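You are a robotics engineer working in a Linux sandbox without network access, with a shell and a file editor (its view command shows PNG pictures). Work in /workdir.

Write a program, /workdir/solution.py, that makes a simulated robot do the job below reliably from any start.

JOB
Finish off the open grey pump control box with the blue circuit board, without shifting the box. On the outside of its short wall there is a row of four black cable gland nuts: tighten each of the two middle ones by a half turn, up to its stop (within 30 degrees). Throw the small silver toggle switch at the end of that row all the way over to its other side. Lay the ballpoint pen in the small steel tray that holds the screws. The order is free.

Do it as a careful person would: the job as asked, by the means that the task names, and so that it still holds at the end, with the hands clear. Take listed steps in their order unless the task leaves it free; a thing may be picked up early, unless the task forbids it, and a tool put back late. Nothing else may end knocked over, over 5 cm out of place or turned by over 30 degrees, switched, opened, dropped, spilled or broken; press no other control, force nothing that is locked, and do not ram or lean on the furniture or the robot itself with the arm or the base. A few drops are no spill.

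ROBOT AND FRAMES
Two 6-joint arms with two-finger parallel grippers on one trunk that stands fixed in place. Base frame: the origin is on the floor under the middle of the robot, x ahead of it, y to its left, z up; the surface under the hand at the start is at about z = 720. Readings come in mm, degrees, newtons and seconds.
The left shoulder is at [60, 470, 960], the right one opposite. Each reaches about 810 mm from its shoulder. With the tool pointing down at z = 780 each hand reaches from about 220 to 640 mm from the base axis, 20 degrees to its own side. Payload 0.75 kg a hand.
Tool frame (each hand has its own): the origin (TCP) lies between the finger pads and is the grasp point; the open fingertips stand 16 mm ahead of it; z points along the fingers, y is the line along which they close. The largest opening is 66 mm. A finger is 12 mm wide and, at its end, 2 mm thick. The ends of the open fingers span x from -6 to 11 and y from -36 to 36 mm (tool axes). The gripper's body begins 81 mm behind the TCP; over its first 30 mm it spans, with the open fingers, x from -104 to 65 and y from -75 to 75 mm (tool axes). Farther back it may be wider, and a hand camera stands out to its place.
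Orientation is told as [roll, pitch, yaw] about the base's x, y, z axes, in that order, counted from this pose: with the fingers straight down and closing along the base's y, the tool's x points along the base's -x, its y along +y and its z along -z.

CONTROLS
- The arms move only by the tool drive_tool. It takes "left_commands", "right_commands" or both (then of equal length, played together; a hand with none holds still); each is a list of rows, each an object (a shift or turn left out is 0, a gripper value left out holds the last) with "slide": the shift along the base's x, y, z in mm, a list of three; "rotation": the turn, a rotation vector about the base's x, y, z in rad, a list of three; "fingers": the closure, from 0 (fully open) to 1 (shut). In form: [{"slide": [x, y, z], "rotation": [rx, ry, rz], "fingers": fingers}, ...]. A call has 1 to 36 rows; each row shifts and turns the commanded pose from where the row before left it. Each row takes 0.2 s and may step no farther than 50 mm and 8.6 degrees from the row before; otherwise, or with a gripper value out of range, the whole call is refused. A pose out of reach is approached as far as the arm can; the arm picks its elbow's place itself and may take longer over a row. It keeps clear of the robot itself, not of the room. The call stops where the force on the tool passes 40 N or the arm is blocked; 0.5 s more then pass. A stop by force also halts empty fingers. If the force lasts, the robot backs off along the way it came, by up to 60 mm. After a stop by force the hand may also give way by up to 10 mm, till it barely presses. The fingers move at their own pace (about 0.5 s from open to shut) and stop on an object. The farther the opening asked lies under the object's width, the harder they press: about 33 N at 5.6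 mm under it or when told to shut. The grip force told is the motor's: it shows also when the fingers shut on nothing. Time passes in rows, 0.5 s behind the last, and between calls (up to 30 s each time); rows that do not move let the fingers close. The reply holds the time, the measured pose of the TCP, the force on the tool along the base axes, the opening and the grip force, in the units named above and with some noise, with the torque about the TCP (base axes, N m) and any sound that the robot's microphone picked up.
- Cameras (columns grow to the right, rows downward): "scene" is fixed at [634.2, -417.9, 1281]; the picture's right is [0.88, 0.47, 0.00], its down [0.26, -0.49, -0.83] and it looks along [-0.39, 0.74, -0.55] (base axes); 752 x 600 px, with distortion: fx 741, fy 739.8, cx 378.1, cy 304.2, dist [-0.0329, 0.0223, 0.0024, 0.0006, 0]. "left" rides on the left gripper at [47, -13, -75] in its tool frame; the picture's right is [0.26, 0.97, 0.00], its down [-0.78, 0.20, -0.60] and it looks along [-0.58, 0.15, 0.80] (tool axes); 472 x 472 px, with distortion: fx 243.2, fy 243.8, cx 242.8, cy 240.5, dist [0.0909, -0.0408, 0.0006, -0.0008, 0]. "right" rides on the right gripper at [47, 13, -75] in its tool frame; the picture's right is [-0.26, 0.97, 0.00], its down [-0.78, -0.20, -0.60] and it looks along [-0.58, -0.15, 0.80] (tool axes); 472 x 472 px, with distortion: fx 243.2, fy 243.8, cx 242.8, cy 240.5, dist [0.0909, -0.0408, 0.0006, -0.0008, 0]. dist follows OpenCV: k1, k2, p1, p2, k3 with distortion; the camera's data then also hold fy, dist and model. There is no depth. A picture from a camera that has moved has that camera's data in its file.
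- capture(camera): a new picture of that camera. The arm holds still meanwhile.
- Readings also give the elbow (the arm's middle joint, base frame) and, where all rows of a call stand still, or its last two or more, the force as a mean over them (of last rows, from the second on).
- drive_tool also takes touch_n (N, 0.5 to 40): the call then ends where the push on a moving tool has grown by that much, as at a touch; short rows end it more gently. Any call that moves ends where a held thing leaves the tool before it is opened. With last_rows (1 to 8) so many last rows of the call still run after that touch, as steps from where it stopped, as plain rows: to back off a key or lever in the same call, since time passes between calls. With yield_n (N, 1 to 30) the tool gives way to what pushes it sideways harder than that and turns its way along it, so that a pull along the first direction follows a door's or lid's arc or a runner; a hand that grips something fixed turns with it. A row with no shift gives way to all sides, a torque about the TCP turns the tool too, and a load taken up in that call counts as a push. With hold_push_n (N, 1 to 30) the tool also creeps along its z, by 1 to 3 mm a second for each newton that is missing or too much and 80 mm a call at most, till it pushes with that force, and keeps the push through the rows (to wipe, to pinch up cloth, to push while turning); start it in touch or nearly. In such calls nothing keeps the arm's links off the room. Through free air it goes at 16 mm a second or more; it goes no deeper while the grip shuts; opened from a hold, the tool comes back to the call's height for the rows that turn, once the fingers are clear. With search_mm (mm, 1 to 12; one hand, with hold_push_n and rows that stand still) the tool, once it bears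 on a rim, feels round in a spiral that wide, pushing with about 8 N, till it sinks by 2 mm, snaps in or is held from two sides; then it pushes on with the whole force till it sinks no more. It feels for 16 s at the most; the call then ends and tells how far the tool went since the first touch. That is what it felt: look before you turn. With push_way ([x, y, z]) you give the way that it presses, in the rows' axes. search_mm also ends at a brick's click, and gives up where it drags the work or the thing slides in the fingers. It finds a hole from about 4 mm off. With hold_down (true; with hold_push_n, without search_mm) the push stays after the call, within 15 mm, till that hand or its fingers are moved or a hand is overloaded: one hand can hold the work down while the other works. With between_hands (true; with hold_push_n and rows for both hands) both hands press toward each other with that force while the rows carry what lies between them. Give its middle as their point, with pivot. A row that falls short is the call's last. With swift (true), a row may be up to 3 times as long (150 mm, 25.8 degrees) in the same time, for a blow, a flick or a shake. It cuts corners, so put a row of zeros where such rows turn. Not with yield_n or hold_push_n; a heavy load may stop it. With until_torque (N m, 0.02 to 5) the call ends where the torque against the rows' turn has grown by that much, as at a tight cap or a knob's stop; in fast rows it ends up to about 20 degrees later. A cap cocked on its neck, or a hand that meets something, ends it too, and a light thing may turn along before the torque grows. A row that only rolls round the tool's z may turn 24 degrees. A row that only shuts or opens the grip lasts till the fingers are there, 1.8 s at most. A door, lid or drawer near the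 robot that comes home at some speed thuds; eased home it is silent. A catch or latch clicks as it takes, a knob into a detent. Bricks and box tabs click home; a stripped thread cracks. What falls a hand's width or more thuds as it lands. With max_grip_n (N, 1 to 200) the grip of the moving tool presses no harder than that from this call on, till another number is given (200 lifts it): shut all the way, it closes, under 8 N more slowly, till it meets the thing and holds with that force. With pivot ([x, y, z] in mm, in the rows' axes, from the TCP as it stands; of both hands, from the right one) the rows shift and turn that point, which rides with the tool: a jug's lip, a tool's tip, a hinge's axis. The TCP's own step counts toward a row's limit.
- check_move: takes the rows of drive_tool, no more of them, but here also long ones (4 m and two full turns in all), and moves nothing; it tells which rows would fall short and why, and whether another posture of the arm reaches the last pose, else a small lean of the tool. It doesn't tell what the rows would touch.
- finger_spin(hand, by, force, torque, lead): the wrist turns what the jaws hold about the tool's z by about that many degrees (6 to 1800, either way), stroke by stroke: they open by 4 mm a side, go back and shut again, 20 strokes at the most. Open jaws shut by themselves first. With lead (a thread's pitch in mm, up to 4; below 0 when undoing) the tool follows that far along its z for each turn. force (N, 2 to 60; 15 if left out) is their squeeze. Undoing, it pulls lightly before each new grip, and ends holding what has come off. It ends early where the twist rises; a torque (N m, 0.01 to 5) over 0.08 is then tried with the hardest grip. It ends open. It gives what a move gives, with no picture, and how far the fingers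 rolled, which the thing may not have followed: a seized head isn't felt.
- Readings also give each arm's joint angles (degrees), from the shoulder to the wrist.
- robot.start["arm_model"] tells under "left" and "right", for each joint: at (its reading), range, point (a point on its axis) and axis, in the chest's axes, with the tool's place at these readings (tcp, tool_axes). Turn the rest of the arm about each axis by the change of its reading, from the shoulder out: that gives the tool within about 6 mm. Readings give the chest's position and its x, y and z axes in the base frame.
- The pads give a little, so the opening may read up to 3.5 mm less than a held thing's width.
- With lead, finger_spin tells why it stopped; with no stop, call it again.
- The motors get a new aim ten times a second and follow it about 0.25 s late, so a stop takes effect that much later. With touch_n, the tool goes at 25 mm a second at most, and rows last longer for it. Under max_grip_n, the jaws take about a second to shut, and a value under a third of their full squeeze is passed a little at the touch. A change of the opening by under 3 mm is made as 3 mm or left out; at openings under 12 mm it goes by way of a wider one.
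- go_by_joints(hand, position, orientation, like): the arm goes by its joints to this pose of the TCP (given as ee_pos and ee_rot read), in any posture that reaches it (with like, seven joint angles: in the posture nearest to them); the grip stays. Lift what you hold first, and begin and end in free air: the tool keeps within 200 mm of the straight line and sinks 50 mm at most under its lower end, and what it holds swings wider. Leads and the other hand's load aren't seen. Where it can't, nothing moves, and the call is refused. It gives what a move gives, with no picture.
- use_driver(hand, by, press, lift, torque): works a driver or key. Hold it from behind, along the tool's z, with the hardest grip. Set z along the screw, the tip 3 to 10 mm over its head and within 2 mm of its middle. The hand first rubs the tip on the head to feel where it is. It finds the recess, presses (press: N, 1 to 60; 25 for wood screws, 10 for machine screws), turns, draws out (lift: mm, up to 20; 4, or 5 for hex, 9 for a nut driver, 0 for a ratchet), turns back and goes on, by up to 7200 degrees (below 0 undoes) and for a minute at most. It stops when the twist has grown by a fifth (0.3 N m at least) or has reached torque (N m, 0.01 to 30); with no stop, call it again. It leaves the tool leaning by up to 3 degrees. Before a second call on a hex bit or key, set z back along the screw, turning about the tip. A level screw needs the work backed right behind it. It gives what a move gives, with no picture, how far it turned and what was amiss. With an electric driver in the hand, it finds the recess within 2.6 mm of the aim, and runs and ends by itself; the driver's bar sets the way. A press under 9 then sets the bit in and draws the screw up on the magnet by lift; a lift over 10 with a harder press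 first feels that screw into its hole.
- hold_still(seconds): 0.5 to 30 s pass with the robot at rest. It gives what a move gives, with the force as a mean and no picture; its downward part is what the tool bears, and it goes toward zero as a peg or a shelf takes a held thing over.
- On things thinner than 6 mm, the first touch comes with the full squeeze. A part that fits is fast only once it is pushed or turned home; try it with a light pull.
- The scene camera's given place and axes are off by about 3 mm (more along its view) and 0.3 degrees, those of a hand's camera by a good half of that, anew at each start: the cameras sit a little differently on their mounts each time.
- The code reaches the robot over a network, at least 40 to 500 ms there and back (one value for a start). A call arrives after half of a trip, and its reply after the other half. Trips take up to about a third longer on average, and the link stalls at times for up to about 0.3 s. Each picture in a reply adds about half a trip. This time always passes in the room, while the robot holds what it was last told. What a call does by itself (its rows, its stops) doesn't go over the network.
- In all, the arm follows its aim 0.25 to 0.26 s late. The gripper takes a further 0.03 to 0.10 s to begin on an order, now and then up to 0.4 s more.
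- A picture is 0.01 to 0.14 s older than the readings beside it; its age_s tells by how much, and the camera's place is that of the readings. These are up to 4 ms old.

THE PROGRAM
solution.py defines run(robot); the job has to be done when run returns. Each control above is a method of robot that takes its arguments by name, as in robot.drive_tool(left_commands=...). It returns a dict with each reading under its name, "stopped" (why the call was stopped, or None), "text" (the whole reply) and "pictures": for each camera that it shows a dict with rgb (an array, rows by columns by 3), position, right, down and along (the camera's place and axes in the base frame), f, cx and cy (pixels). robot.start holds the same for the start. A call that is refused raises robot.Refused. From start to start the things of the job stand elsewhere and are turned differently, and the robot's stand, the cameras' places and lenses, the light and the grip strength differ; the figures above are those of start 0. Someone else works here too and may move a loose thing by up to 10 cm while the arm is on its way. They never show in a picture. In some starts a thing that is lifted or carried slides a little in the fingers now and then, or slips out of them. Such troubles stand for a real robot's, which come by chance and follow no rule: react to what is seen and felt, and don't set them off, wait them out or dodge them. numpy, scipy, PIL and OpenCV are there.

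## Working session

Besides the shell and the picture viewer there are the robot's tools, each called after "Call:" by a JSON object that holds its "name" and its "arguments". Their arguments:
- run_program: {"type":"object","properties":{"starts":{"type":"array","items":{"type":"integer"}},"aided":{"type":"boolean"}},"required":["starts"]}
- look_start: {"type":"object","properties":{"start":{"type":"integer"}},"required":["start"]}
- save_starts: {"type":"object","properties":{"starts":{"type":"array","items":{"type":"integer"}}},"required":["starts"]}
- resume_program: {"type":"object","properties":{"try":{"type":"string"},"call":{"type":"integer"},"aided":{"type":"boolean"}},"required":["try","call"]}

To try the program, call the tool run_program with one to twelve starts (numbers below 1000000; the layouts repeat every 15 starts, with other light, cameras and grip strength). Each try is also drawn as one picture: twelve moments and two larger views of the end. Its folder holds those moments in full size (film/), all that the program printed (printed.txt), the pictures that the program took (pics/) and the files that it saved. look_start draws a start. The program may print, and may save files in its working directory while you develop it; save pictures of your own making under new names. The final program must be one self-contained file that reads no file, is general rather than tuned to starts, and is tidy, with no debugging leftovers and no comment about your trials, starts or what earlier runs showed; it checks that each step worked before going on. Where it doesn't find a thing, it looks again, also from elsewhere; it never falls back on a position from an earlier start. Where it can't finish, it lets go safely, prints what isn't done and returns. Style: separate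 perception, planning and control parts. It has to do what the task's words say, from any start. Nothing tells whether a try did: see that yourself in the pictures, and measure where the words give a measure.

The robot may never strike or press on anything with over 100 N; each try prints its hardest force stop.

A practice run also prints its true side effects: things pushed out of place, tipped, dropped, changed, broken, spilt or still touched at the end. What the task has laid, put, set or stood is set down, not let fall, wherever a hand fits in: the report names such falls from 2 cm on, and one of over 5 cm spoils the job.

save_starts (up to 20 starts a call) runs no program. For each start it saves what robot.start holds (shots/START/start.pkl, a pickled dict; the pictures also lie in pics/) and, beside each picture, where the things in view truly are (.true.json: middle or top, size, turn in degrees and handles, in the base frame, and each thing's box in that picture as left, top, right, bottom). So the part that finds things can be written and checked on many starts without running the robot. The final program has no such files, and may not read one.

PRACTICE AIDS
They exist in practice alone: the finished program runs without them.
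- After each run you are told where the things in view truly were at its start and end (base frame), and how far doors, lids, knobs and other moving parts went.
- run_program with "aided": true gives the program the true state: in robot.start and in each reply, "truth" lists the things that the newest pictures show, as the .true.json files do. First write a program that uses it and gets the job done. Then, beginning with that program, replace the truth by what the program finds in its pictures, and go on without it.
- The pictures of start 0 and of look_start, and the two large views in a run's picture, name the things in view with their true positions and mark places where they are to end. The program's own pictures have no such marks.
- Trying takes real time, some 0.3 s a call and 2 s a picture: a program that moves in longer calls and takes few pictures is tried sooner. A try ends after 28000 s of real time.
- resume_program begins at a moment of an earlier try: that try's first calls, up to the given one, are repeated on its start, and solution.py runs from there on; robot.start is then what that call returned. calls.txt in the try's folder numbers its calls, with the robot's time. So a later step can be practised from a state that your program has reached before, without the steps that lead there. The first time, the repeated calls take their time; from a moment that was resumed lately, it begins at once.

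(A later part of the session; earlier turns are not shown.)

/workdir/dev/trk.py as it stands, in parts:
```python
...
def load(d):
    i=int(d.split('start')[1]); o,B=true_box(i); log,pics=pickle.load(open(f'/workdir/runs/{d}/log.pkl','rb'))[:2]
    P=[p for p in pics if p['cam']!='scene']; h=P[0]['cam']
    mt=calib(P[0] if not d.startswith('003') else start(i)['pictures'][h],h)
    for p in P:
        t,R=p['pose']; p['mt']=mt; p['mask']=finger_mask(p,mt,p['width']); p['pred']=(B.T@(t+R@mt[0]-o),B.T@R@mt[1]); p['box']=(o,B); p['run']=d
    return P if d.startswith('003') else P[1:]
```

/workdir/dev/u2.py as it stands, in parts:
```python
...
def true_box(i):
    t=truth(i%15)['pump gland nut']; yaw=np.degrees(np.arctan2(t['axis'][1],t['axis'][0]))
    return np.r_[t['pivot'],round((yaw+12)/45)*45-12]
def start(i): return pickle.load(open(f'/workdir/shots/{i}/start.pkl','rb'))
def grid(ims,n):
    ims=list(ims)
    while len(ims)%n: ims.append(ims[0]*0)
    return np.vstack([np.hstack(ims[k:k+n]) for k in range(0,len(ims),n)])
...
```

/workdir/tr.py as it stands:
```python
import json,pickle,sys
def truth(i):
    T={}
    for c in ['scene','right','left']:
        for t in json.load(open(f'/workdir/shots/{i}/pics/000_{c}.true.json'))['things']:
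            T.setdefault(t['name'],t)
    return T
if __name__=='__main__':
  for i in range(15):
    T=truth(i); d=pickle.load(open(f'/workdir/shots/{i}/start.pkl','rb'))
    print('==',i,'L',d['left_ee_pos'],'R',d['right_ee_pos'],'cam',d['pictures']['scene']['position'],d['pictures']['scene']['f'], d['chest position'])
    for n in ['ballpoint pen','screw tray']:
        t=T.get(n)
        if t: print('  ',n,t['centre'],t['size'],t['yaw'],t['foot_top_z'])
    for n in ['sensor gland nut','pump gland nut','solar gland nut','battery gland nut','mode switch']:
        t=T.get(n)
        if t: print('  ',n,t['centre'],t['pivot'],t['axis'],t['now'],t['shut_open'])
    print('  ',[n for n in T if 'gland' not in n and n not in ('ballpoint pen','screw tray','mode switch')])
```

```bash
cd /workdir; cat src/g_penplan.py src/h_control.py
```

```text
PEN_OPENING, PEN_RELEASE, PEN_STANDOFF = 26, 17, 45.0
CARRY_LIFT = 35.0   # the pen travels low, just clear of the things on the bench

Pick = namedtuple("Pick", "merit grip lean")
Lay = namedtuple("Lay", "merit rest roll")
Errand = namedtuple("Errand", "merit pick lay")


def pen_grip(heading, rake, lean):
    """The tool in the pen's frame, raked along it and leant about it, its tips on the bench."""
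    tool = turn(X_AXIS * lean) @ turn(Y_AXIS * rake) @ attitude(heading, 90, 0) @ shift(-TIPS)
    lowest = apply(tool, hand_points(round(2 * PEN_RADIUS))[0])[:, 2].min()
    return tool @ shift(Z_AXIS * (lowest + PEN_RADIUS) / -tool[2, 2])


def pen_rests():
    """The pen's poses in the tray, which is too short for it.

    One end lies on the floor beside the screws, and the other leans on the far rim.
    """
    for side, heading in itertools.product((-1, 1), (0, 180)):
        floor = np.array([-29.0, -44.0 * side, TRAY_SHEET + 2 - TRAY_HEIGHT])
        way = unit([-4.0, TRAY_HALF_SIZE[1] * side, PEN_RADIUS] - floor)
        yaw, rise = np.degrees([np.arctan2(way[1], way[0]), np.arcsin(way[2])])
        yield (shift(floor + PEN_PROFILE[-1, 0] * way) @ turn(Z_AXIS * yaw) @ turn(Y_AXIS * -rise)
               @ turn(Z_AXIS * heading))


def gap_in_tray(points):
    """How far points stand above the tray's floor, walls and screws."""
    heights = np.where(np.any(np.abs(points[:, :2]) > TRAY_HALF_SIZE - 5, axis=1), 0, TRAY_SHEET - TRAY_HEIGHT)
    for block in (SCREW_SHANKS, SCREW_HEADS):
        low, high = np.transpose(block)
        heights[np.all((points > low - 2) & (points < high + 2), axis=1, where=[True, True, False])] = high[2]
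    return np.min(points[:, 2] - heights)


def yaw_of(pose):
    return np.degrees(np.arctan2(pose[1, 0], pose[0, 0]))


class PenPlanner:
    """Chooses how one hand takes the pen, carries it and lays it down."""

    def __init__(self, planner, hand):
        self.planner, self.estimate, self.hand = planner, planner.estimate, hand

    def _ease(self, tools):
        """A merit for the reach and the room that these poses leave; None if either is too small."""
        freedom = min(self.planner.freedom(self.hand, tool) for tool in tools)
        if freedom < 2 * JOINT_RESERVE:
            return None
        room = min(self.planner.clearance(tool, PEN_OPENING, "bench") for tool in tools)
        return 2 * min(freedom, 14) + 2 * min(room, 20) if room > 6 else None

    def picks(self):
        pen = self.estimate.pose("pen")
        for heading, rake, lean in itertools.product((0, 180), range(-50, 51, 10), range(-21, 22, 7)):
            grip = pen_grip(heading, rake, lean)
            ease = self._ease([pen @ grip, pen @ grip @ shift(-PEN_STANDOFF * Z_AXIS)])
            if ease is not None:
                yield Pick(ease - 0.015 * rake ** 2 - 0.15 * lean ** 2, grip, lean)

    def lays(self, pick):
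        tray, fingers = self.estimate.pose("tray"), hand_points(PEN_RELEASE)[0]
        for rest, lean in itertools.product(pen_rests(), range(-36, 37, 12)):
            roll = lean - pick.lean
            tool = rest @ turn(X_AXIS * roll) @ pick.grip
            ease = self._ease([tray @ tool])
            if ease is not None:
                drop = max(1.5, 2 - gap_in_tray(apply(tool, fingers)))
                yield Lay(ease - 0.01 * lean ** 2 - 2 * drop + 10 * rest[2, 0], shift(drop * Z_AXIS) @ rest, roll)

    def carry(self, grip, start, end, roll):
        """Tool poses that take the pen, level, from over one pose to over another; None if none do."""
        swivel = wrap(yaw_of(end) - yaw_of(start))
        first_roll = np.degrees(np.arctan2(start[2, 1], start[2, 2]))
        for swivel in (swivel, swivel - 360 * np.sign(swivel)):
            count = int(max(np.linalg.norm((end - start)[:2, 3]) / 12, abs(swivel) / 4, 3))
            stations = np.linspace([*start[:2, 3], yaw_of(start), first_roll],
                                   [*end[:2, 3], yaw_of(start) + swivel, roll], count + 1)
            tools = [shift([x, y, HEIGHTS["pen"] + CARRY_LIFT]) @ turn(Z_AXIS * yaw) @ turn(X_AXIS * twist) @ grip
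                     for x, y, yaw, twist in stations]
            if self._ease(tools) is not None:
                return tools
        return None

    def errand(self):
        """The best pick and lay with a way between them; None if this hand has none."""
        pen, tray = self.estimate.pose("pen"), self.estimate.pose("tray")
        errands = [Errand(pick.merit + lay.merit, pick, lay) for pick in self.picks() for lay in self.lays(pick)]
        errands.sort(key=lambda errand: -errand.merit)
        return next((errand for errand in errands
                     if self.carry(errand.pick.grip, pen, tray @ errand.lay.rest, errand.lay.roll)), None)


# ======================================================================================
# Control
# ======================================================================================

class Arm:
    """Moves one arm along paths of joint readings, allowing for the joints' sag and friction.

    drive_tool only takes steps from its own commanded pose, which it does not tell; aim is the
    estimate of that pose, refined by where free moves end.
    """

    MAX_ROWS = 36
    FRICTION = np.array([0.14, 1.14, 0.45, 0.16, 0.24, 0.09])   # by which a moving joint trails
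    SOFTNESS = np.array([0.0, 0.182, 0.042, 0.35, 0.31, 0.0])   # sag per leverage of the hand's weight

    def __init__(self, rig, hand):
        self.rig, self.hand = rig, hand
        self.kinematics = rig.estimate.kinematics[hand]
        self._guess_aim()

    def reading(self, name):
        return np.array(self.rig.readings[f"{self.hand}_{name}"], float)

    def opening(self):
        return float(self.reading("gripper_width"))

    def told_tool(self):
        pose = shift(self.reading("ee_pos"))
        pose[:3, :3] = Rotation.from_euler("xyz", self.reading("ee_rot"), degrees=True).as_matrix()
        return pose @ turn(180 * Y_AXIS)

    def joints(self):
        """The joint readings, sharpened by the finer reading of the tool's position."""
        joints = np.delete(self.reading("joint angles"), 2)
        slopes = self.kinematics.jacobian(joints)[:3]
        miss = self.reading("ee_pos") - self.kinematics.tool(joints)[:3, 3]
        return joints + slopes.T @ np.linalg.solve(slopes @ slopes.T + 20 * np.eye(3), miss)

    def tool(self):
        return self.rig.estimate.tool(self.hand, self.joints())

    def tips(self):
        return apply(self.tool(), TIPS)

    def _sag(self, joints):
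        return -self.SOFTNESS * self.kinematics.jacobian(joints, -0.7 * self.kinematics.hand * Z_AXIS)[2]

    def _aim_slopes(self, joints):
        """Shift (base axes) and turn (tool axes) of the aim per degree of each joint."""
        slopes = self.kinematics.jacobian(joints)
        return np.vstack([slopes[:3], self.aim[:3, :3].T @ slopes[3:]])

    def _guess_aim(self):
        joints = self.joints()
        self.aim = self.kinematics.tool(joints - 0.7 * self._sag(joints))
        spread = self._aim_slopes(joints) * (0.3 * self.FRICTION + 0.12)
        self.aim_covariance = spread @ spread.T

    def _learn_aim(self, goal, moved):
        """A Kalman step from how far the joints that moved have missed their goal."""
        slopes = np.linalg.inv(self._aim_slopes(goal))[moved]
        jitter = np.diag(np.square([0.65] * 3 + [0.15] * 3))
        self.aim_covariance += 0.06 * jitter
        spread = slopes @ (self.aim_covariance + jitter) @ slopes.T + 0.15 ** 2 * np.eye(len(slopes))
        gain = self.aim_covariance @ slopes.T @ np.linalg.inv(spread)
        step = gain @ np.clip(self.joints() - goal, -2, 2)[moved]
        self.aim = shift(step[:3]) @ self.aim @ turn(step[3:])
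        self.aim_covariance -= gain @ slopes @ self.aim_covariance

    def _drive(self, aims, opening, **options):
        """Send poses as rows; the reason for a stop, or None."""
        rows = []
        for aim in aims:
            step = step_between(self.aim, aim, self.aim[:3, 3]).round(6)
            parts = int(max(np.linalg.norm(step[:3]) / 45, np.linalg.norm(step[3:]) / 8)) + 1
            row = {"slide": (step[:3] / parts).tolist(), "rotation": np.radians(step[3:] / parts).tolist()}
            if opening is not None:
                row["fingers"] = float(np.clip(1 - opening / FULL_OPENING, 0, 1))
            rows += [row] * parts
            self.aim = aim
        for first in range(0, len(rows), self.MAX_ROWS):
            commands = {f"{self.hand}_commands": rows[first:first + self.MAX_ROWS]}
            self.rig.readings = self.rig.robot.drive_tool(**commands, **options)
            if self.rig.readings["stopped"]:
                self._guess_aim()
                return self.rig.readings["stopped"]
        return None

    def follow(self, path, opening=None, free=True):
        """Pass through joint readings, one a row, and end with no joint pulling on its friction."""
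        start, goal = self.joints(), path[-1]
        changes = np.diff(np.vstack([start, path]), axis=0)
        headings = np.sign(changes) * (np.abs(changes).sum(0) > 0.04)
        leads = [joints + self.FRICTION * heading for joints, heading in zip(path, headings)]
        aims = [joints - self._sag(joints) for joints in leads + leads[-1:] * 3 + [goal]]
        if min(self.kinematics.freedom(aim) for aim in aims) < 0:
            raise StepFailed(f"the {self.hand} arm would meet a joint's limit")
        stop = self._drive([self.kinematics.tool(aim) for aim in aims], opening)
        moved = headings[-1] * np.sum(changes[-3:], axis=0) > 0.3
        if free and not stop and moved.any():
            self._learn_aim(goal, moved)
        return stop

    def move(self, tool, opening=None, pace=8.0, free=True):
        """Take the fingertips along a straight line to a true pose, by pace mm a row."""
        step = step_between(self.tool(), tool, self.tips())
        rows = int(max(np.linalg.norm(step[:3]), 3 * np.linalg.norm(step[3:])) / pace) + 1
        path = [self.rig.estimate.joints(self.hand, pose)
                for pose in poses_between(self.tool(), tool, self.tips(), rows)]
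        if any(joints is None for joints in path):
            raise StepFailed(f"the {self.hand} arm does not reach")
        return self.follow(path, opening, free)

    def swing(self, joints, opening=None):
        """Go to a posture with all joints moving evenly."""
        start = self.joints()
        travel = np.linalg.norm((self.kinematics.tool(joints) - self.kinematics.tool(start))[:3, 3])
        rows = int(max(travel / 20, np.abs(joints - start).max() / 5)) + 2
        ease = (1 - np.cos(np.linspace(0, np.pi, rows + 1)[1:])) / 2
        return self.follow(start + ease[:, None] * (joints - start), opening)

    def travel(self, tool, opening=None):
        """Go to a true pose by a route that is clear."""
        for posture in self.rig.planner.route(self.hand, self.joints(), tool, max(self.opening(), opening or 0)):
            if self.swing(posture, opening):
                raise StepFailed(f"the {self.hand} arm was stopped on its way")

    def roll_towards(self, tool, free=True):
        """Turn the hand about the line from wrist to fingertips, which moves no large joint."""
        angle = step_between(self.tool(), tool, self.tips())[3:] @ tool[:3, 2]
        start = self.kinematics.tool(self.joints())
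        axis = unit(start[:3, :3] @ (TIPS + self.kinematics.hand * Z_AXIS))
        angles = np.linspace(0, angle, int(abs(angle) / 5) + 2)[1:]
        return self.follow([self.kinematics.joints(nudged(start, np.r_[0, 0, 0, a * axis], apply(start, TIPS)))
                            for a in angles], free=free)

    def settle(self, tool, tolerance=1.0, tries=8):
        """Correct small misses of the fingertips, with as few large joints as will do."""
        weights = np.kron(np.diag([1.0, 0.35]), tool[:3, :3].T) * np.c_[[1, 1, 0.7, 1, 1, 1]]
        for attempt in range(tries + 1):
            miss = weights @ step_between(self.tool(), tool, self.tips())
            if np.linalg.norm(miss) < tolerance or attempt == tries:
                return np.linalg.norm(miss) < 2 * tolerance
            joints = self.joints()
            slopes = weights @ self.kinematics.jacobian(joints, TIPS)
            for used in ([3, 4, 5], [0, 3, 4, 5], [2, 3, 4, 5], [1, 3, 4, 5], [0, 2, 3, 4, 5], range(6)):
                change = np.linalg.lstsq(slopes[:, used], miss, rcond=None)[0]
                if np.linalg.norm(slopes[:, used] @ change - miss) < 0.7 * tolerance:
                    break
            joints[used] += change
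            self.follow([joints])

    def grip(self, opening, force=None):
        options = {} if force is None else {"max_grip_n": force}
        self._drive([self.aim] * 2, opening, **options)
        return self.opening()


class Rig:
    """The robot with its newest readings, its two arms, the shared estimate and the planner."""

    def __init__(self, robot):
        self.robot, self.readings = robot, robot.start
        self.estimate = Estimate({hand: Kinematics(robot.start, hand) for hand in HANDS})
        self.planner = Planner(self.estimate)
        self.arms = {hand: Arm(self, hand) for hand in HANDS}
        self.sightings, self.refuted = {}, []
        for hand in HANDS:
            self.capture(hand)

    def capture(self, name):
        data = self.robot.capture(camera=name)["pictures"][name]
        if name == "scene":
            return Picture(name, data)
        arm = self.arms[name]
        picture = Picture(name, data, arm.joints(), arm.opening())
        self.estimate.note_posture(name, picture.joints)
        if name not in self.estimate.mounts:
            self.estimate.mounts[name] = find_mount(picture, arm.told_tool()).camera
        picture.cover_fingers(self.estimate.mounts[name])
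        return picture

    def park(self, hand):
        """Raise a hand in front of its own shoulder, out of the other's way."""
        arm = self.arms[hand]
        place = arm.kinematics.shoulder * [1, 0.9, 1] + [240, 0, 90]
        if np.linalg.norm(arm.tool()[:3, 3] - place) > 40:
            arm.travel(shift(place) @ attitude(0, 90, 0), FULL_OPENING)

    def take(self, hand):
        """This hand's arm, with the other one parked."""
        self.park(HANDS[1 - HANDS.index(hand)])
        return self.arms[hand]

    def look(self, hand, thing, needed=True):
        """Correct the estimate from a hand's picture of a thing.

        Gives the picture and its camera in the thing's frame; None if the thing is not made
        out and the look is not needed.
        """
        picture, model = self.capture(hand), MODELS[thing]
        match = best_match(model.prepare(picture), model.outline, model.centre,
                           *self.estimate.expect(picture, thing, model.centre))
        if match.support < model.least_support:
            if needed:
                raise NotSeen(thing)
            return None
        self.estimate.absorb(picture, thing, model.centre, match)
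        return picture, match.camera

    def _overviews(self):
        """Pictures of the bench: the scene camera's, then the hands' from several places."""
        for hand in HANDS:
            self.park(hand)
        yield self.capture("scene")
        for (x, y), hand in itertools.product(((280, 170), (470, 170), (270, 0), (420, 20)), HANDS):
            place = [x, y * np.sign(SIDE_ROLL[hand]), BENCH_Z + 290]
            self.take(hand).travel(shift(place) @ attitude(0, 84, 0), FULL_OPENING)
            yield self.capture(hand)

    def spot(self, thing, picture):
        """Take the likeliest place of a thing in a picture that has not proved wrong before."""
        model = MODELS[thing]
        for _, x, y, yaw in candidates(thing, picture, self.estimate.camera(picture)):
            if not any(old[:2] == (thing, picture.name) and np.hypot(old[2] - x, old[3] - y) < 15
                       for old in self.refuted):
                self.sightings[thing] = (thing, picture.name, x, y)
                self.estimate.place(thing, [x, y, HEIGHTS[thing], yaw], [40, 40, 0.5, 8])
                expected, spread = self.estimate.expect(picture, thing, model.centre)
                outline = rim_outline if thing == "box" else model.outline
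                self.estimate.absorb(picture, thing, model.centre, fit_outline(
                    model.prepare(picture), outline, model.centre, expected, spread, expected, (3, 2, 2)))
                self.estimate.loosen(thing, [3, 3, 0, 1])
                return True
        return False

    def locate(self, thing):
        """Search for a thing unless its place is known."""
        if thing not in self.sightings and not any(self.spot(thing, picture) for picture in self._overviews()):
            raise StepFailed(f"the {thing} is not found")

    def refute(self, thing):
        self.refuted.append(self.sightings.pop(thing))
```

```bash
cd /workdir; cat src/j_job.py; cat dev/x6.py
```

```text
# ======================================================================================
# The job
# ======================================================================================

HALF_TURN = 180.0
OVERTURN = 20.0      # by which the fingers slip on round a nut that has met its stop
NUT_SQUEEZE = 3.0    # newtons: enough to turn a nut, too little to drag the box
PEN_SQUEEZE = 25.0
ATTEMPTS = 6


def best_hand(plan):
    """The hand for which plan(hand) gives the best result."""
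    merits = {hand: result.merit for hand in HANDS if (result := plan(hand))}
    if not merits:
        raise StepFailed("neither hand reaches it")
    return max(merits, key=merits.get)


def required(plan):
    if plan is None:
        raise StepFailed("the hand does not reach it")
    return plan


def view_wall(rig, arm, point, distance, dip, aside=0):
    """Look at a point of the gland wall, and from other places if the first does not do."""
    for farther, steeper in ((0, 0), (40, 12), (15, -8)):
        arm.travel(rig.planner.wall_view(arm.hand, point, distance + farther, dip + steeper, aside), FULL_OPENING)
        if view := rig.look(arm.hand, "box", needed=False):
            return view
    raise NotSeen("box")


class NutTurner:
    """Tightens one gland nut stroke by stroke, keeping count of the turn that is still to go."""

    def __init__(self, rig, gland):
        self.rig, self.gland, self.task = rig, gland, f"tighten the {gland.name}"
        self.middle = np.array([-gland.hex_end, gland.y, 0.0])
        self.arm = self.plan = None
        self.to_go = HALF_TURN

    def attempt(self):
        rig = self.rig
        rig.locate("box")
        self.arm = rig.take(best_hand(lambda hand: rig.planner.strokes(hand, self.gland)))
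        for distance in (140, 70):
            view_wall(rig, self.arm, self.middle, distance, 55)
        self.plan = required(rig.planner.strokes(self.arm.hand, self.gland))
        if self.to_go > 0:
            self._work()
        self.to_go = self._seen_shortfall()
        if self.to_go:
            raise StepFailed(f"it seems to be {self.to_go:.0f} degrees from its stop")

    def _seen_shortfall(self):
        """How far the flats stand from where the stop would leave them; 0 if no view objects."""
        angles = [nut_angle(*view_wall(self.rig, self.arm, self.middle, distance, 55), self.gland)
                  for distance in (55, 85)]
        shortfalls = [(self.gland.stop_angle - angle) % 60 for angle in angles if angle is not None]
        return max(shortfalls) if shortfalls and all(15 < rest < 45 for rest in shortfalls) else 0

    def _grip_pose(self, angle, offset=(0, 0, 0)):
        return self.rig.estimate.pose("box") @ shift(offset) @ nut_grip(self.gland, self.plan.attitude, angle)

    def _next_stroke(self):
        """The flat to take, and the angles at which the fingers take it and leave it."""
        first, last = self.plan.first, self.plan.last
        earliest = min(first - 10, last - 75)
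        flat = earliest + (self.gland.stop_angle - self.to_go - earliest) % 60
        start = max(flat, first)
        return flat, start, np.clip(flat + self.to_go + OVERTURN, start + 8, last)

    def _holds(self):
        return -2 < self.arm.opening() - self.gland.flats < 6

    def _stroke(self):
        """Roll back, grip, roll on and let go; the angle at which the fingers end."""
        arm = self.arm
        flat, start, end = self._next_stroke()
        arm.roll_towards(self._grip_pose(start))
        self.rig.look(arm.hand, "box", needed=False)
        if arm.settle(self._grip_pose(start)):
            arm.grip(0, NUT_SQUEEZE)
        if self._holds():
            arm.roll_towards(self._grip_pose(end), free=False)
            if self._holds():
                self.to_go -= end - flat
        else:
            end = start
        arm.grip(nut_opening(self.gland))
        self.rig.look(arm.hand, "box", needed=False)
        return end

    def _work(self):
        """Go in, make the strokes that take the nut to its stop, and come out again."""
        arm, angle = self.arm, self._next_stroke()[1]
        standoff = -26 * self.plan.attitude[:3, 2] * [1, 1, 0.4]
        arm.travel(self._grip_pose(angle, standoff), nut_opening(self.gland))
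        self.rig.look(arm.hand, "box")
        arm.settle(self._grip_pose(angle, standoff), 1.5)
        try:
            arm.move(self._grip_pose(angle), pace=4)
            for _ in range(10):
                angle = self._stroke()
                if self.to_go < -OVERTURN / 2:
                    return
                arm.settle(self._grip_pose(angle), 1.8)
            raise StepFailed("the fingers keep slipping off it")
        finally:
            arm.move(self._grip_pose(angle, standoff), nut_opening(self.gland), pace=4)


class ToggleThrower:
    """Pushes the toggle's lever through its middle detent to the stop on the other side."""

    task = "throw the toggle switch"

    def __init__(self, rig):
        self.rig = rig
        self.origin = None

    def attempt(self):
        rig = self.rig
        rig.locate("box")
        arm = rig.take(best_hand(lambda hand: rig.planner.toggle_push(hand, self.origin or UP)))
        view_wall(rig, arm, GLAND_ROW + 30 * Y_AXIS, 120, 50)
        if self.origin is None:
            self.origin = UP if self._seen_position(arm) > 0 else DOWN
        self._push(arm, required(rig.planner.toggle_push(arm.hand, self.origin)))
        if self._seen_position(arm) * self.origin > -0.75:
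            raise StepFailed("its lever is not seen at the other side")

    def _seen_position(self, arm):
        point = TOGGLE_PIVOT - [8, 8, 0]
        evidence = sum(lever_evidence(*view_wall(self.rig, arm, point, *view))
                       for view in ((50, 30, 25), (45, 36, 38), (60, 28, 45)))
        return LEVER_POSITIONS[evidence.argmax()]

    def _push(self, arm, push):
        """The arm is soft, so the aim runs on well past the stop while the tips are kept on line."""
        def placed(tool, offset=(0, 0, 0)):
            return self.rig.estimate.pose("box") @ shift(offset) @ tool

        standoff, lead = -25 * push.start[:3, 2] * [1, 1, 0.4], np.zeros(3)
        arm.grip(0, NUT_SQUEEZE)
        arm.travel(placed(push.start, standoff))
        self.rig.look(arm.hand, "box")
        try:
            arm.move(placed(push.start), pace=4)
            self.rig.look(arm.hand, "box", needed=False)
            arm.settle(placed(push.start), 1.2)
            for tool in poses_between(push.start, shift(-12 * self.origin * Z_AXIS) @ push.end, TOGGLE_PIVOT, 11):
                arm.move(placed(tool, lead), pace=2, free=False)
                miss = apply(tool, TIPS) - apply(inverse(self.rig.estimate.pose("box")), arm.tips())
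                lead = np.clip(lead + 0.6 * miss, -3, 3) * [1, 1, 0]
        finally:
            arm.move(placed(push.start), pace=4)
            arm.move(placed(push.start, standoff), pace=4)


class PenMover:
    """Takes the pen from the bench and lays it in the tray."""

    task = "lay the pen in the tray"

    def __init__(self, rig):
        self.rig, self.estimate = rig, rig.estimate
        self.arm = self.planner = None

    def attempt(self):
        rig = self.rig
        rig.locate("tray")
        rig.locate("pen")
        self.arm = rig.take(best_hand(lambda hand: PenPlanner(rig.planner, hand).errand()))
        self.planner = PenPlanner(rig.planner, self.arm.hand)
        errand = required(self.planner.errand())
        if heads_side(*self._view("tray", errand.lay.rest @ turn(X_AXIS * errand.lay.roll) @ errand.pick.grip)) < 0:
            self.estimate.state[self.estimate.slots["tray"][3]] += 180
        self._view("pen", required(self.planner.errand()).pick.grip)
        errand = required(self.planner.errand())
        self._pick(errand.pick)
        self._lay(errand.pick, errand.lay)

    def _view(self, thing, tool, distance=105):
        """Look at a thing from farther back, with the hand turned as in this pose in its frame."""
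        view = self.estimate.pose(thing) @ shift(-tool[:3, 3]) @ tool @ shift([10, 0, -distance])
        self.arm.travel(view, FULL_OPENING)
        return self.rig.look(self.arm.hand, thing)

    def _check_hold(self):
        if not PEN_RADIUS < self.arm.opening() < 3 * PEN_RADIUS:
            raise StepFailed("it is not between the fingers")

    def _pick(self, pick):
        arm = self.arm

        def backed_off(distance):
            return self.estimate.pose("pen") @ pick.grip @ shift(-distance * Z_AXIS)

        arm.travel(backed_off(PEN_STANDOFF), PEN_OPENING)
        self.rig.look(arm.hand, "pen")
        arm.move(backed_off(20), pace=4)
        self.rig.look(arm.hand, "pen")
        arm.settle(backed_off(20), 1.5)
        del self.rig.sightings["pen"]
        arm.move(shift(-2.5 * Z_AXIS) @ backed_off(0), pace=3, free=False)
        arm.grip(0, PEN_SQUEEZE)
        arm.move(shift(CARRY_LIFT * Z_AXIS) @ backed_off(0), pace=5)
        self._check_hold()
        self.rig.capture(arm.hand)

    def _lay(self, pick, lay):
        arm = self.arm
        release = lay.rest @ turn(X_AXIS * lay.roll) @ pick.grip

        def above(height):
            return shift(height * Z_AXIS) @ self.estimate.pose("tray") @ release

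        way = required(self.planner.carry(pick.grip, self.estimate.pose("pen"), self.estimate.pose("tray") @ lay.rest, lay.roll))
        arm.follow([self.estimate.joints(arm.hand, tool) for tool in way])
        self._check_hold()
        self.rig.look(arm.hand, "tray")
        arm.move(above(19), pace=4)
        self._check_hold()
        self.rig.look(arm.hand, "tray")
        arm.settle(above(19), 1.5)
        arm.move(above(0), pace=3, free=False)
        arm.grip(PEN_RELEASE)
        arm.move(above(10) @ shift(-35 * Z_AXIS), pace=4)
        self._view("tray", release)


def run(robot):
    rig = Rig(robot)
    for step in (NutTurner(rig, GLANDS[1]), NutTurner(rig, GLANDS[2]), ToggleThrower(rig), PenMover(rig)):
        for _ in range(ATTEMPTS):
            try:
                step.attempt()
                break
            except StepFailed as failure:
                reason = failure
                if isinstance(failure, NotSeen):
                    rig.refute(failure.thing)
        else:
            print(f"Not done: {step.task}: {reason}.")
    for hand in HANDS:
        rig.park(hand)

def run(robot):
    rig=Rig(robot)
    step=PenMover(rig)
    for _ in range(3):
        try: rig.locate('box'); step.attempt(); break
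        except StepFailed as f:
            pr('FAILED',f); print('FAILED',f)
            if isinstance(f,NotSeen): rig.refute(f.thing)
    for h in HANDS: rig.park(h)
    rig.capture('scene')
```

```bash
cd /workdir; ls runs | tail -8; ls runs/016_start16 runs/016_start16/pics; cat runs/016_start28/out.txt; cat dev/u2.py
```

```text
011_start6
012_start15
012_start19
012_start23
012_start6
016_start16
016_start18
016_start28
runs/016_start16:
calls.txt
film
film.png
log.pkl
out.txt
pics
printed.txt
solution.py

runs/016_start16/pics:
000_left.json
000_left.png
000_right.json
000_right.png
000_scene.json
000_scene.png
001_left.json
001_left.png
002_right.json
002_right.png
006_scene.json
006_scene.png
009_left.json
009_left.png
012_scene.json
012_scene.png
015_left.json
015_left.png
018_scene.json
018_scene.png
021_left.json
021_left.png
025_right.json
025_right.png
029_right.json
029_right.png
032_right.json
032_right.png
034_right.json
034_right.png
037_right.json
037_right.png
042_right.json
042_right.png
045_right.json
045_right.png
047_right.json
047_right.png
054_right.json
054_right.png
058_scene.json
058_scene.png
match finger_outline 0.9 0.7
match finger_outline 0.95 3.6
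l travel<park [ 294.3 422.6 1036.9] miss [-2.2 -0.4 3.2] w 65.9 | 0.0 0.0 -25.0 [0 0 0]
r travel<park [ 295.5 -423.2 1036.1] miss [-1. -0.2 2.4] w 65.9 | 0.0 0.0 -25.0 [0 0 0]
look 2 scene box [ 0.3 0.2 -1.1 0.1 0.1 -0.3] sup 0.93 strain 0.1
look 3 scene tray [-0.3 -0.1 1. 0. -0.1 1.7] sup 0.97 strain 0.1
look 4 scene pen [ 2.1 -0.7 -0. 0. -0. 0. ] sup 0.66 strain 0.0
r travel<_view [308.3 61.7 793.3] miss [ 1.7 1.3 -1. ] w 65.9 | 0.0 0.0 -25.0 [0 0 0]
match 5 tray_outline 0.75 3.6
look 5 right tray [-15.1 -6.5 -5.2 1.7 -1.7 -4.4] sup 0.75 strain 3.6
r travel<_view [ 264.1 -273.2 793.9] miss [-0.3 -1.4 0.7] w 65.9 | 0.0 0.0 -25.0 [0 0 0]
match 6 pen_outline 0.6 0.6
look 6 right pen [-5. 1.9 3.3 -0. 1. -0.9] sup 0.6 strain 0.6
r travel<_pick [ 236.5 -241.8 760.7] miss [-1.6 -2.1 -3.9] w 26.0 | 0.0 0.0 -25.0 [0 0 0]
match 7 pen_outline 0.49 0.5
look 7 right pen [-1.3 0.6 -0.6 0.3 0.2 0.3] sup 0.49 strain 0.5
r move<_pick [ 229. -236.6 738.5] miss [-1.2 -1.5 -3.2] w 26.0 | 0.0 0.0 -25.0 [0 0 0]
match 8 pen_outline 0.45 0.4
look 8 right pen [-0.4 0.1 0.5 -0.1 0. -0.1] sup 0.45 strain 0.4
r settle<_pick [ 231.4 -233.9 741.9] miss [0.4 0.9 0.1] w 26.0 | 0.0 0.0 -25.0 [0 0 0]
r settle<_pick [ 230.6 -235. 742. ] miss [ 0.4 0.5 -0.1] w 26.0 | 0.0 0.0 -25.0 [0 0 0]
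r move<_pick [ 224.9 -233.9 725.4] miss [ 2.1 -2.1 4.4] w 23.7 | 0.0 0.0 -25.0 [0 0 0]
r grip<_pick [ 225.3 -231.3 724.5] miss [2.5 0.5 3.4] w 8.3 | 0.0 0.0 -25.0 [0 0 0] pen [ 228 -239 724] -60.0 [717.0, 732.0]
r move<_pick [ 222.9 -231.4 757.5] miss [ 0.2 0.4 -1. ] w 8.3 | 0.0 0.0 -25.0 [0 0 0] pen [ 226 -239 757] -60.0 [749.0, 764.0]
r _lay<attempt [379.6 104.5 755.6] miss [-0.9 1.3 -2.9] w 8.3 | 0.0 0.0 -25.0 [0 0 0] pen [392 98 756] -131.0 [748.0, 764.0]
match 10 tray_outline 0.77 0.8
look 10 right tray [-3.2 -3.6 0.5 -0.3 0.3 -0.5] sup 0.77 strain 0.8
r move<_lay [380.7 102.7 752.4] miss [-0.2 -0.3 -1.8] w 8.3 | 0.0 0.0 -25.0 [0 0 0] pen [388 96 753] -130.0 [734.0, 772.0]
match 11 tray_outline 0.79 0.6
look 11 right tray [0.2 1.1 0.2 0.1 0.2 0.1] sup 0.79 strain 0.6
r settle<_lay [380.5 103. 753.8] miss [-0.4 -0. 0.1] w 8.3 | 0.0 0.0 -25.0 [0 0 0] pen [389 97 754] -130.0 [735.0, 773.0]
r move<_lay [381.8 104.7 738.3] miss [1.2 1.8 3.1] w 8.3 | 0.0 0.0 -25.0 [0 0 0] pen [390 99 739] -130.0 [720.0, 757.0]
r grip<_lay [381.7 104.4 738.2] miss [1.1 1.5 3. ] w 17.4 | 0.0 0.0 -25.0 [0 0 0] pen [390 99 737] -130.0 [720.0, 753.0]
r move<_lay [368.7 89.4 775.6] miss [-0.9 -0. 0. ] w 17.4 | 0.0 0.0 -25.0 [0 0 0] pen [390 99 737] -130.0 [720.0, 753.0]
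r travel<_view [336. 74. 818.3] miss [ 1.5 -0.2 -1.5] w 65.9 | 0.0 0.0 -25.0 [0 0 0] pen [390 99 737] -130.0 [720.0, 753.0]
match 12 tray_outline 0.88 0.4
look 12 right tray [ 0. 0.5 -0.8 0. 0.1 -0.1] sup 0.88 strain 0.4
r travel<park [ 295.4 -422.8 1035. ] miss [-1.1 0.2 1.2] w 65.9 | 0.0 0.0 -25.0 [0 0 0] pen [390 99 737] -130.0 [720.0, 753.0]
cpu 11
import sys,pickle,glob,os; sys.path.insert(0,'/workdir')
from lib import *
from tr import truth
np.set_printoptions(suppress=True,precision=2,linewidth=200)
def true_box(i):
    t=truth(i%15)['pump gland nut']; yaw=np.degrees(np.arctan2(t['axis'][1],t['axis'][0]))
    return np.r_[t['pivot'],round((yaw+12)/45)*45-12]
def start(i): return pickle.load(open(f'/workdir/shots/{i}/start.pkl','rb'))
def grid(ims,n):
    ims=list(ims)
    while len(ims)%n: ims.append(ims[0]*0)
    return np.vstack([np.hstack(ims[k:k+n]) for k in range(0,len(ims),n)])
def draw(p,cam,ol,centre,z=2,half=(130,100),text=''):
    E,N,w=p.find_edges(cam,ol,2); U=p.project(cam,ol.points); c=p.project(cam,centre).astype(int)-half; c=np.clip(c,0,p.size-2*np.array(half))
    im=(255*(p.rgb[:,:,::-1]/255.)**.7).astype(np.uint8); im[p.covered>0,0]//=2
    im=cv2.resize(im[c[1]:c[1]+2*half[1],c[0]:c[0]+2*half[0]],None,fx=z,fy=z,interpolation=cv2.INTER_CUBIC)
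    for u,e,ww in zip(U,E,w): cv2.circle(im,tuple(((u-c+.5)*z-.5).round().astype(int).tolist()),1 if z>1.2 else 0,(0,255,0) if ww>.3 and np.linalg.norm(u-e)<1 else (0,0,255),-1)
    cv2.putText(im,text,(4,16),0,.5,(0,255,255),1)
    return im
def unpack(d):
    p=Picture.__new__(Picture); p.__dict__.update(d); p.rgb=p.rgb.astype(np.float32); p.grey=p.rgb.mean(2); return p
def crop(p,cam,centre,z=3,half=(90,75),gamma=.55,text='',pts=None):
    c=p.project(cam,np.array(centre,float)).astype(int)-half; c=np.clip(c,0,p.size-2*np.array(half))
    im=(255*(p.rgb[:,:,::-1]/255.)**gamma).astype(np.uint8)
    im=cv2.resize(im[c[1]:c[1]+2*half[1],c[0]:c[0]+2*half[0]],None,fx=z,fy=z,interpolation=cv2.INTER_CUBIC)
    for k,P in enumerate(pts or []):
        for u in p.project(cam,P): cv2.circle(im,tuple(((u-c+.5)*z-.5).round().astype(int).tolist()),1 if z>1.5 else 0,[(0,255,0),(0,0,255),(255,200,0),(255,0,255)][k%4],-1)
    cv2.putText(im,text,(4,16),0,.5,(0,255,255),1)
    return im
```

```bash
cd /workdir; cat > dev/t41.py <<'E'
from u2 import *
ims=[]
for r in ('016_start16','016_start28','016_start18'):
    L,st=pickle.load(open(f'/workdir/runs/{r}/log.pkl','rb'))
    sel=[l for l in L if l['p']['name']!='scene'][-5:]
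    for l in sel[:2]+sel[3:]:
        im=(255*(l['p']['rgb'][:,:,::-1]/255.)**.7).astype(np.uint8); cv2.putText(im,r[4:]+' '+l['tag'],(4,16),0,.5,(0,255,255),1); ims.append(cv2.resize(im,(400,400)))
cv2.imwrite('/workdir/v/t41.png',grid(ims,4))
E
python3 dev/t41.py; head -20 runs/016_start16/out.txt
```

```text
match finger_outline 0.85 1.1
match finger_outline 0.7 0.9
l travel<park [ 294.4 422.6 1035.5] miss [-2.1 -0.3 1.4] w 66.1 | 0.0 0.0 -25.0 [0 0 0]
r travel<park [ 295.2 -422.9 1035.7] miss [-1.3 0.2 1.7] w 66.1 | 0.0 0.0 -25.0 [0 0 0]
l travel<_overviews [279.6 169.9 990.8] miss [ 1.3 -0.1 -2.7] w 66.1 | 0.0 0.0 -25.0 [0 0 0]
look 3 left box [ 19.1 1.3 -16.1 0.2 1.9 0.5] sup 0.82 strain 1.0
l travel<park [-313.9 348. 268.9] miss [-1.7 -0. 1.9] w 66.1 | 0.0 0.0 -25.0 [0 0 0]
l travel<_overviews [-284.6 95.6 226.5] miss [ 1.8 -0.2 -0.1] w 66.1 | 0.0 0.0 -25.0 [0 0 0]
look 5 left tray [ 3. 1.2 8.7 -0.1 0.9 0.3] sup 0.91 strain 1.1
l travel<park [ 296.4 424.5 1035.6] miss [-0.1 1.6 1.5] w 66.1 | 0.0 0.0 -25.0 [0 0 0]
l travel<_overviews [279.3 170.3 992.8] miss [ 1. 0.3 -0.8] w 66.1 | 0.0 0.0 -25.0 [0 0 0]
l travel<park [ 295.3 423.2 1035.8] miss [-1.2 0.3 1.7] w 66.1 | 0.0 0.0 -25.0 [0 0 0]
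r travel<_overviews [ 279.8 -168.9 990.8] miss [ 1.5 1.1 -2.8] w 66.1 | 0.0 0.0 -25.0 [0 0 0]
look 8 right pen [-2.4 -0.1 -3. 0.5 0.2 0.5] sup 0.57 strain 0.1
r travel<_view [342.3 91.8 825.4] miss [ 1.4 -0.1 1.5] w 66.1 | 0.0 0.0 -25.0 [0 0 0]
match 9 tray_outline 0.81 2.6
look 9 right tray [22.7 -7.2 12.3 -0.2 -4.4 -2.5] sup 0.81 strain 2.6
r travel<_view [ 356.5 -125. 813.6] miss [ 1.3 -0.3 0.5] w 66.1 | 0.0 0.0 -25.0 [0 0 0]
match 10 pen_outline 0.37 6.6
look 10 right pen [ 7.7 7.3 -0.7 -0.4 0.4 3.6] sup 0.37 strain 6.6
```

View /workdir/v/t41.png

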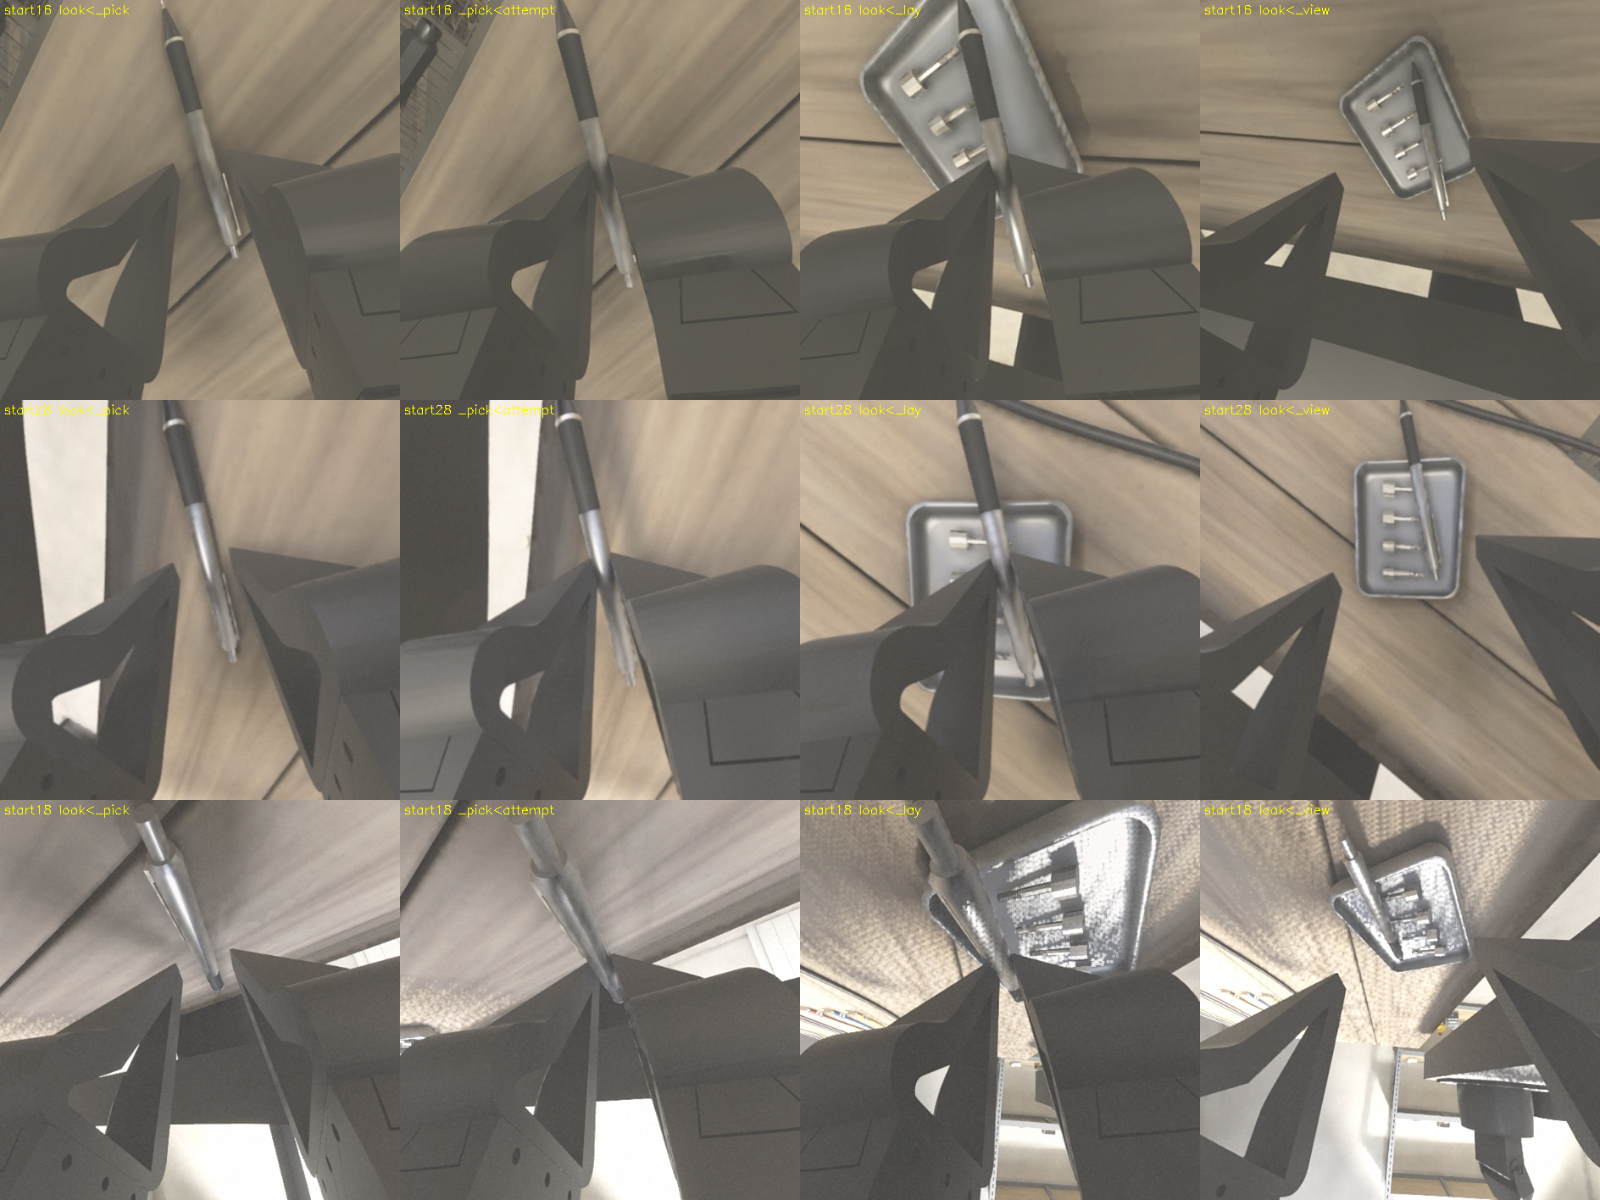

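View /workdir/runs/016_start16/pics/006_scene.png

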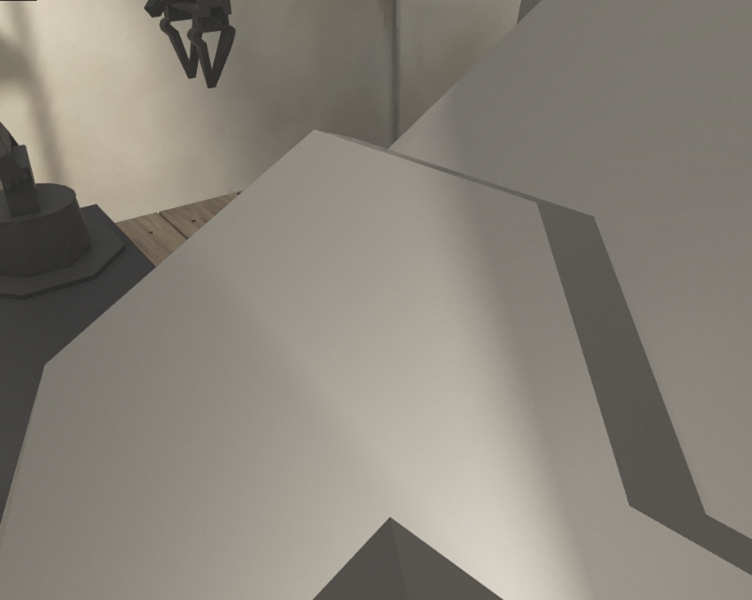

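```bash
cd /workdir; cat > dev/t42.py <<'E'
from u2 import *
for i in list(range(15))+[16,31,46]:
    s=start(i); d=s['pictures']['scene']; t=truth(i%15)
    print(i,np.round(d['position']),np.round(d['along'],2),'f',round(d['f']),'| L',np.round(s['left_ee_pos']),'R',np.round(s['right_ee_pos']),'box',true_box(i)[[0,1,3]].round(),[ (n[:5],np.array(v['centre'][:2]).astype(int).tolist()) for n,v in t.items() if 'tray' in n or 'pen' in n])
E
python3 dev/t42.py
```

```text
0 [ 634. -418. 1281.] [-0.39  0.74 -0.55] f 741 | L [ 330.  256. 1060.] R [ 286.  -52. 1043.] box [612.  53. -12.] [('ballp', [414, 47]), ('screw', [382, 266])]
1 [ 461.  905. 1532.] [-0.14 -0.79 -0.59] f 779 | L [ 353.  225. 1064.] R [ 283.  -63. 1008.] box [562.   3. -12.] [('ballp', [379, -136]), ('screw', [338, 103])]
2 [ 520. -407. 1395.] [-0.32  0.65 -0.69] f 779 | L [400. 262. 970.] R [ 288.  -36. 1037.] box [562.  53. -12.] [('ballp', [327, 12]), ('screw', [354, 229])]
3 [ 840. -234. 1438.] [-0.66  0.32 -0.68] f 746 | L [ 406.  277. 1029.] R [345. -79. 980.] box [562.  53. -12.] [('ballp', [269, -158]), ('screw', [264, 174])]
4 [1036.   19. 1438.] [-0.74  0.02 -0.68] f 736 | L [445. 292. 972.] R [351. -46. 982.] box [607. 187.  33.] [('ballp', [564, -188]), ('screw', [319, 46])]
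5 [ 685.  861. 1448.] [-0.29 -0.8  -0.52] f 779 | L [386. 161. 975.] R [341. -93. 971.] box [612.   3. -12.] [('ballp', [378, -176]), ('screw', [382, -39])]
6 [ 839. -266. 1423.] [-0.64  0.26 -0.73] f 639 | L [ 280.   76. 1059.] R [ 347. -235. 1062.] box [ 541. -183.  -57.] [('ballp', [223, -68]), ('screw', [345, 100])]
7 [ 686. -357. 1368.] [-0.52  0.51 -0.68] f 776 | L [452. 354. 989.] R [ 283.  -62. 1022.] box [562.   3. -12.] [('ballp', [250, -7]), ('screw', [281, 183])]
8 [-110. -369. 1399.] [ 0.59  0.53 -0.61] f 694 | L [ 326.  138. 1045.] R [ 400. -261.  979.] box [ 541. -183.  -57.] [('ballp', [282, 59]), ('screw', [506, 45])]
9 [ 983.  395. 1600.] [-0.65 -0.36 -0.67] f 779 | L [ 328.  133. 1042.] R [ 313. -164. 1063.] box [512. -47. -12.] [('ballp', [284, -172]), ('screw', [275, 100])]
10 [ 829. -159. 1492.] [-0.56  0.27 -0.78] f 779 | L [432. 264. 987.] R [ 338. -105. 1033.] box [612.  53. -12.] [('ballp', [351, -136]), ('screw', [418, 122])]
11 [ 854. -208. 1383.] [-0.7   0.26 -0.66] f 731 | L [386. 161. 964.] R [ 400. -122.  968.] box [562.   3. -12.] [('ballp', [284, -137]), ('screw', [247, 62])]
12 [ 855.  238. 1420.] [-0.64 -0.21 -0.74] f 658 | L [ 383.  225. 1042.] R [ 348.  -68. 1009.] box [612.  53. -12.] [('ballp', [356, -64]), ('screw', [350, 91])]
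13 [ 773.  314. 1356.] [-0.63 -0.44 -0.64] f 713 | L [ 336.  112. 1034.] R [ 348. -233. 1058.] box [562. -97. -12.] [('ballp', [227, -241]), ('screw', [361, 92])]
14 [ 822.  152. 1475.] [-0.64 -0.08 -0.76] f 670 | L [ 378.  255. 1059.] R [282. -61. 941.] box [562.   3. -12.] [('ballp', [252, -107]), ('screw', [252, 58])]
16 [ -72. -486. 1284.] [ 0.5   0.7  -0.52] f 741 | L [ 322.  149. 1067.] R [ 331. -127. 1058.] box [562.   3. -12.] [('ballp', [379, -136]), ('screw', [338, 103])]
31 [ 746. -154. 1492.] [-0.55  0.24 -0.8 ] f 732 | L [ 392.  241. 1006.] R [345. -81. 980.] box [562.   3. -12.] [('ballp', [379, -136]), ('screw', [338, 103])]
46 [ 901.  -58. 1392.] [-0.71  0.18 -0.68] f 757 | L [ 424.  288. 1025.] R [ 282.  -68. 1044.] box [562.   3. -12.] [('ballp', [379, -136]), ('screw', [338, 103])]
```

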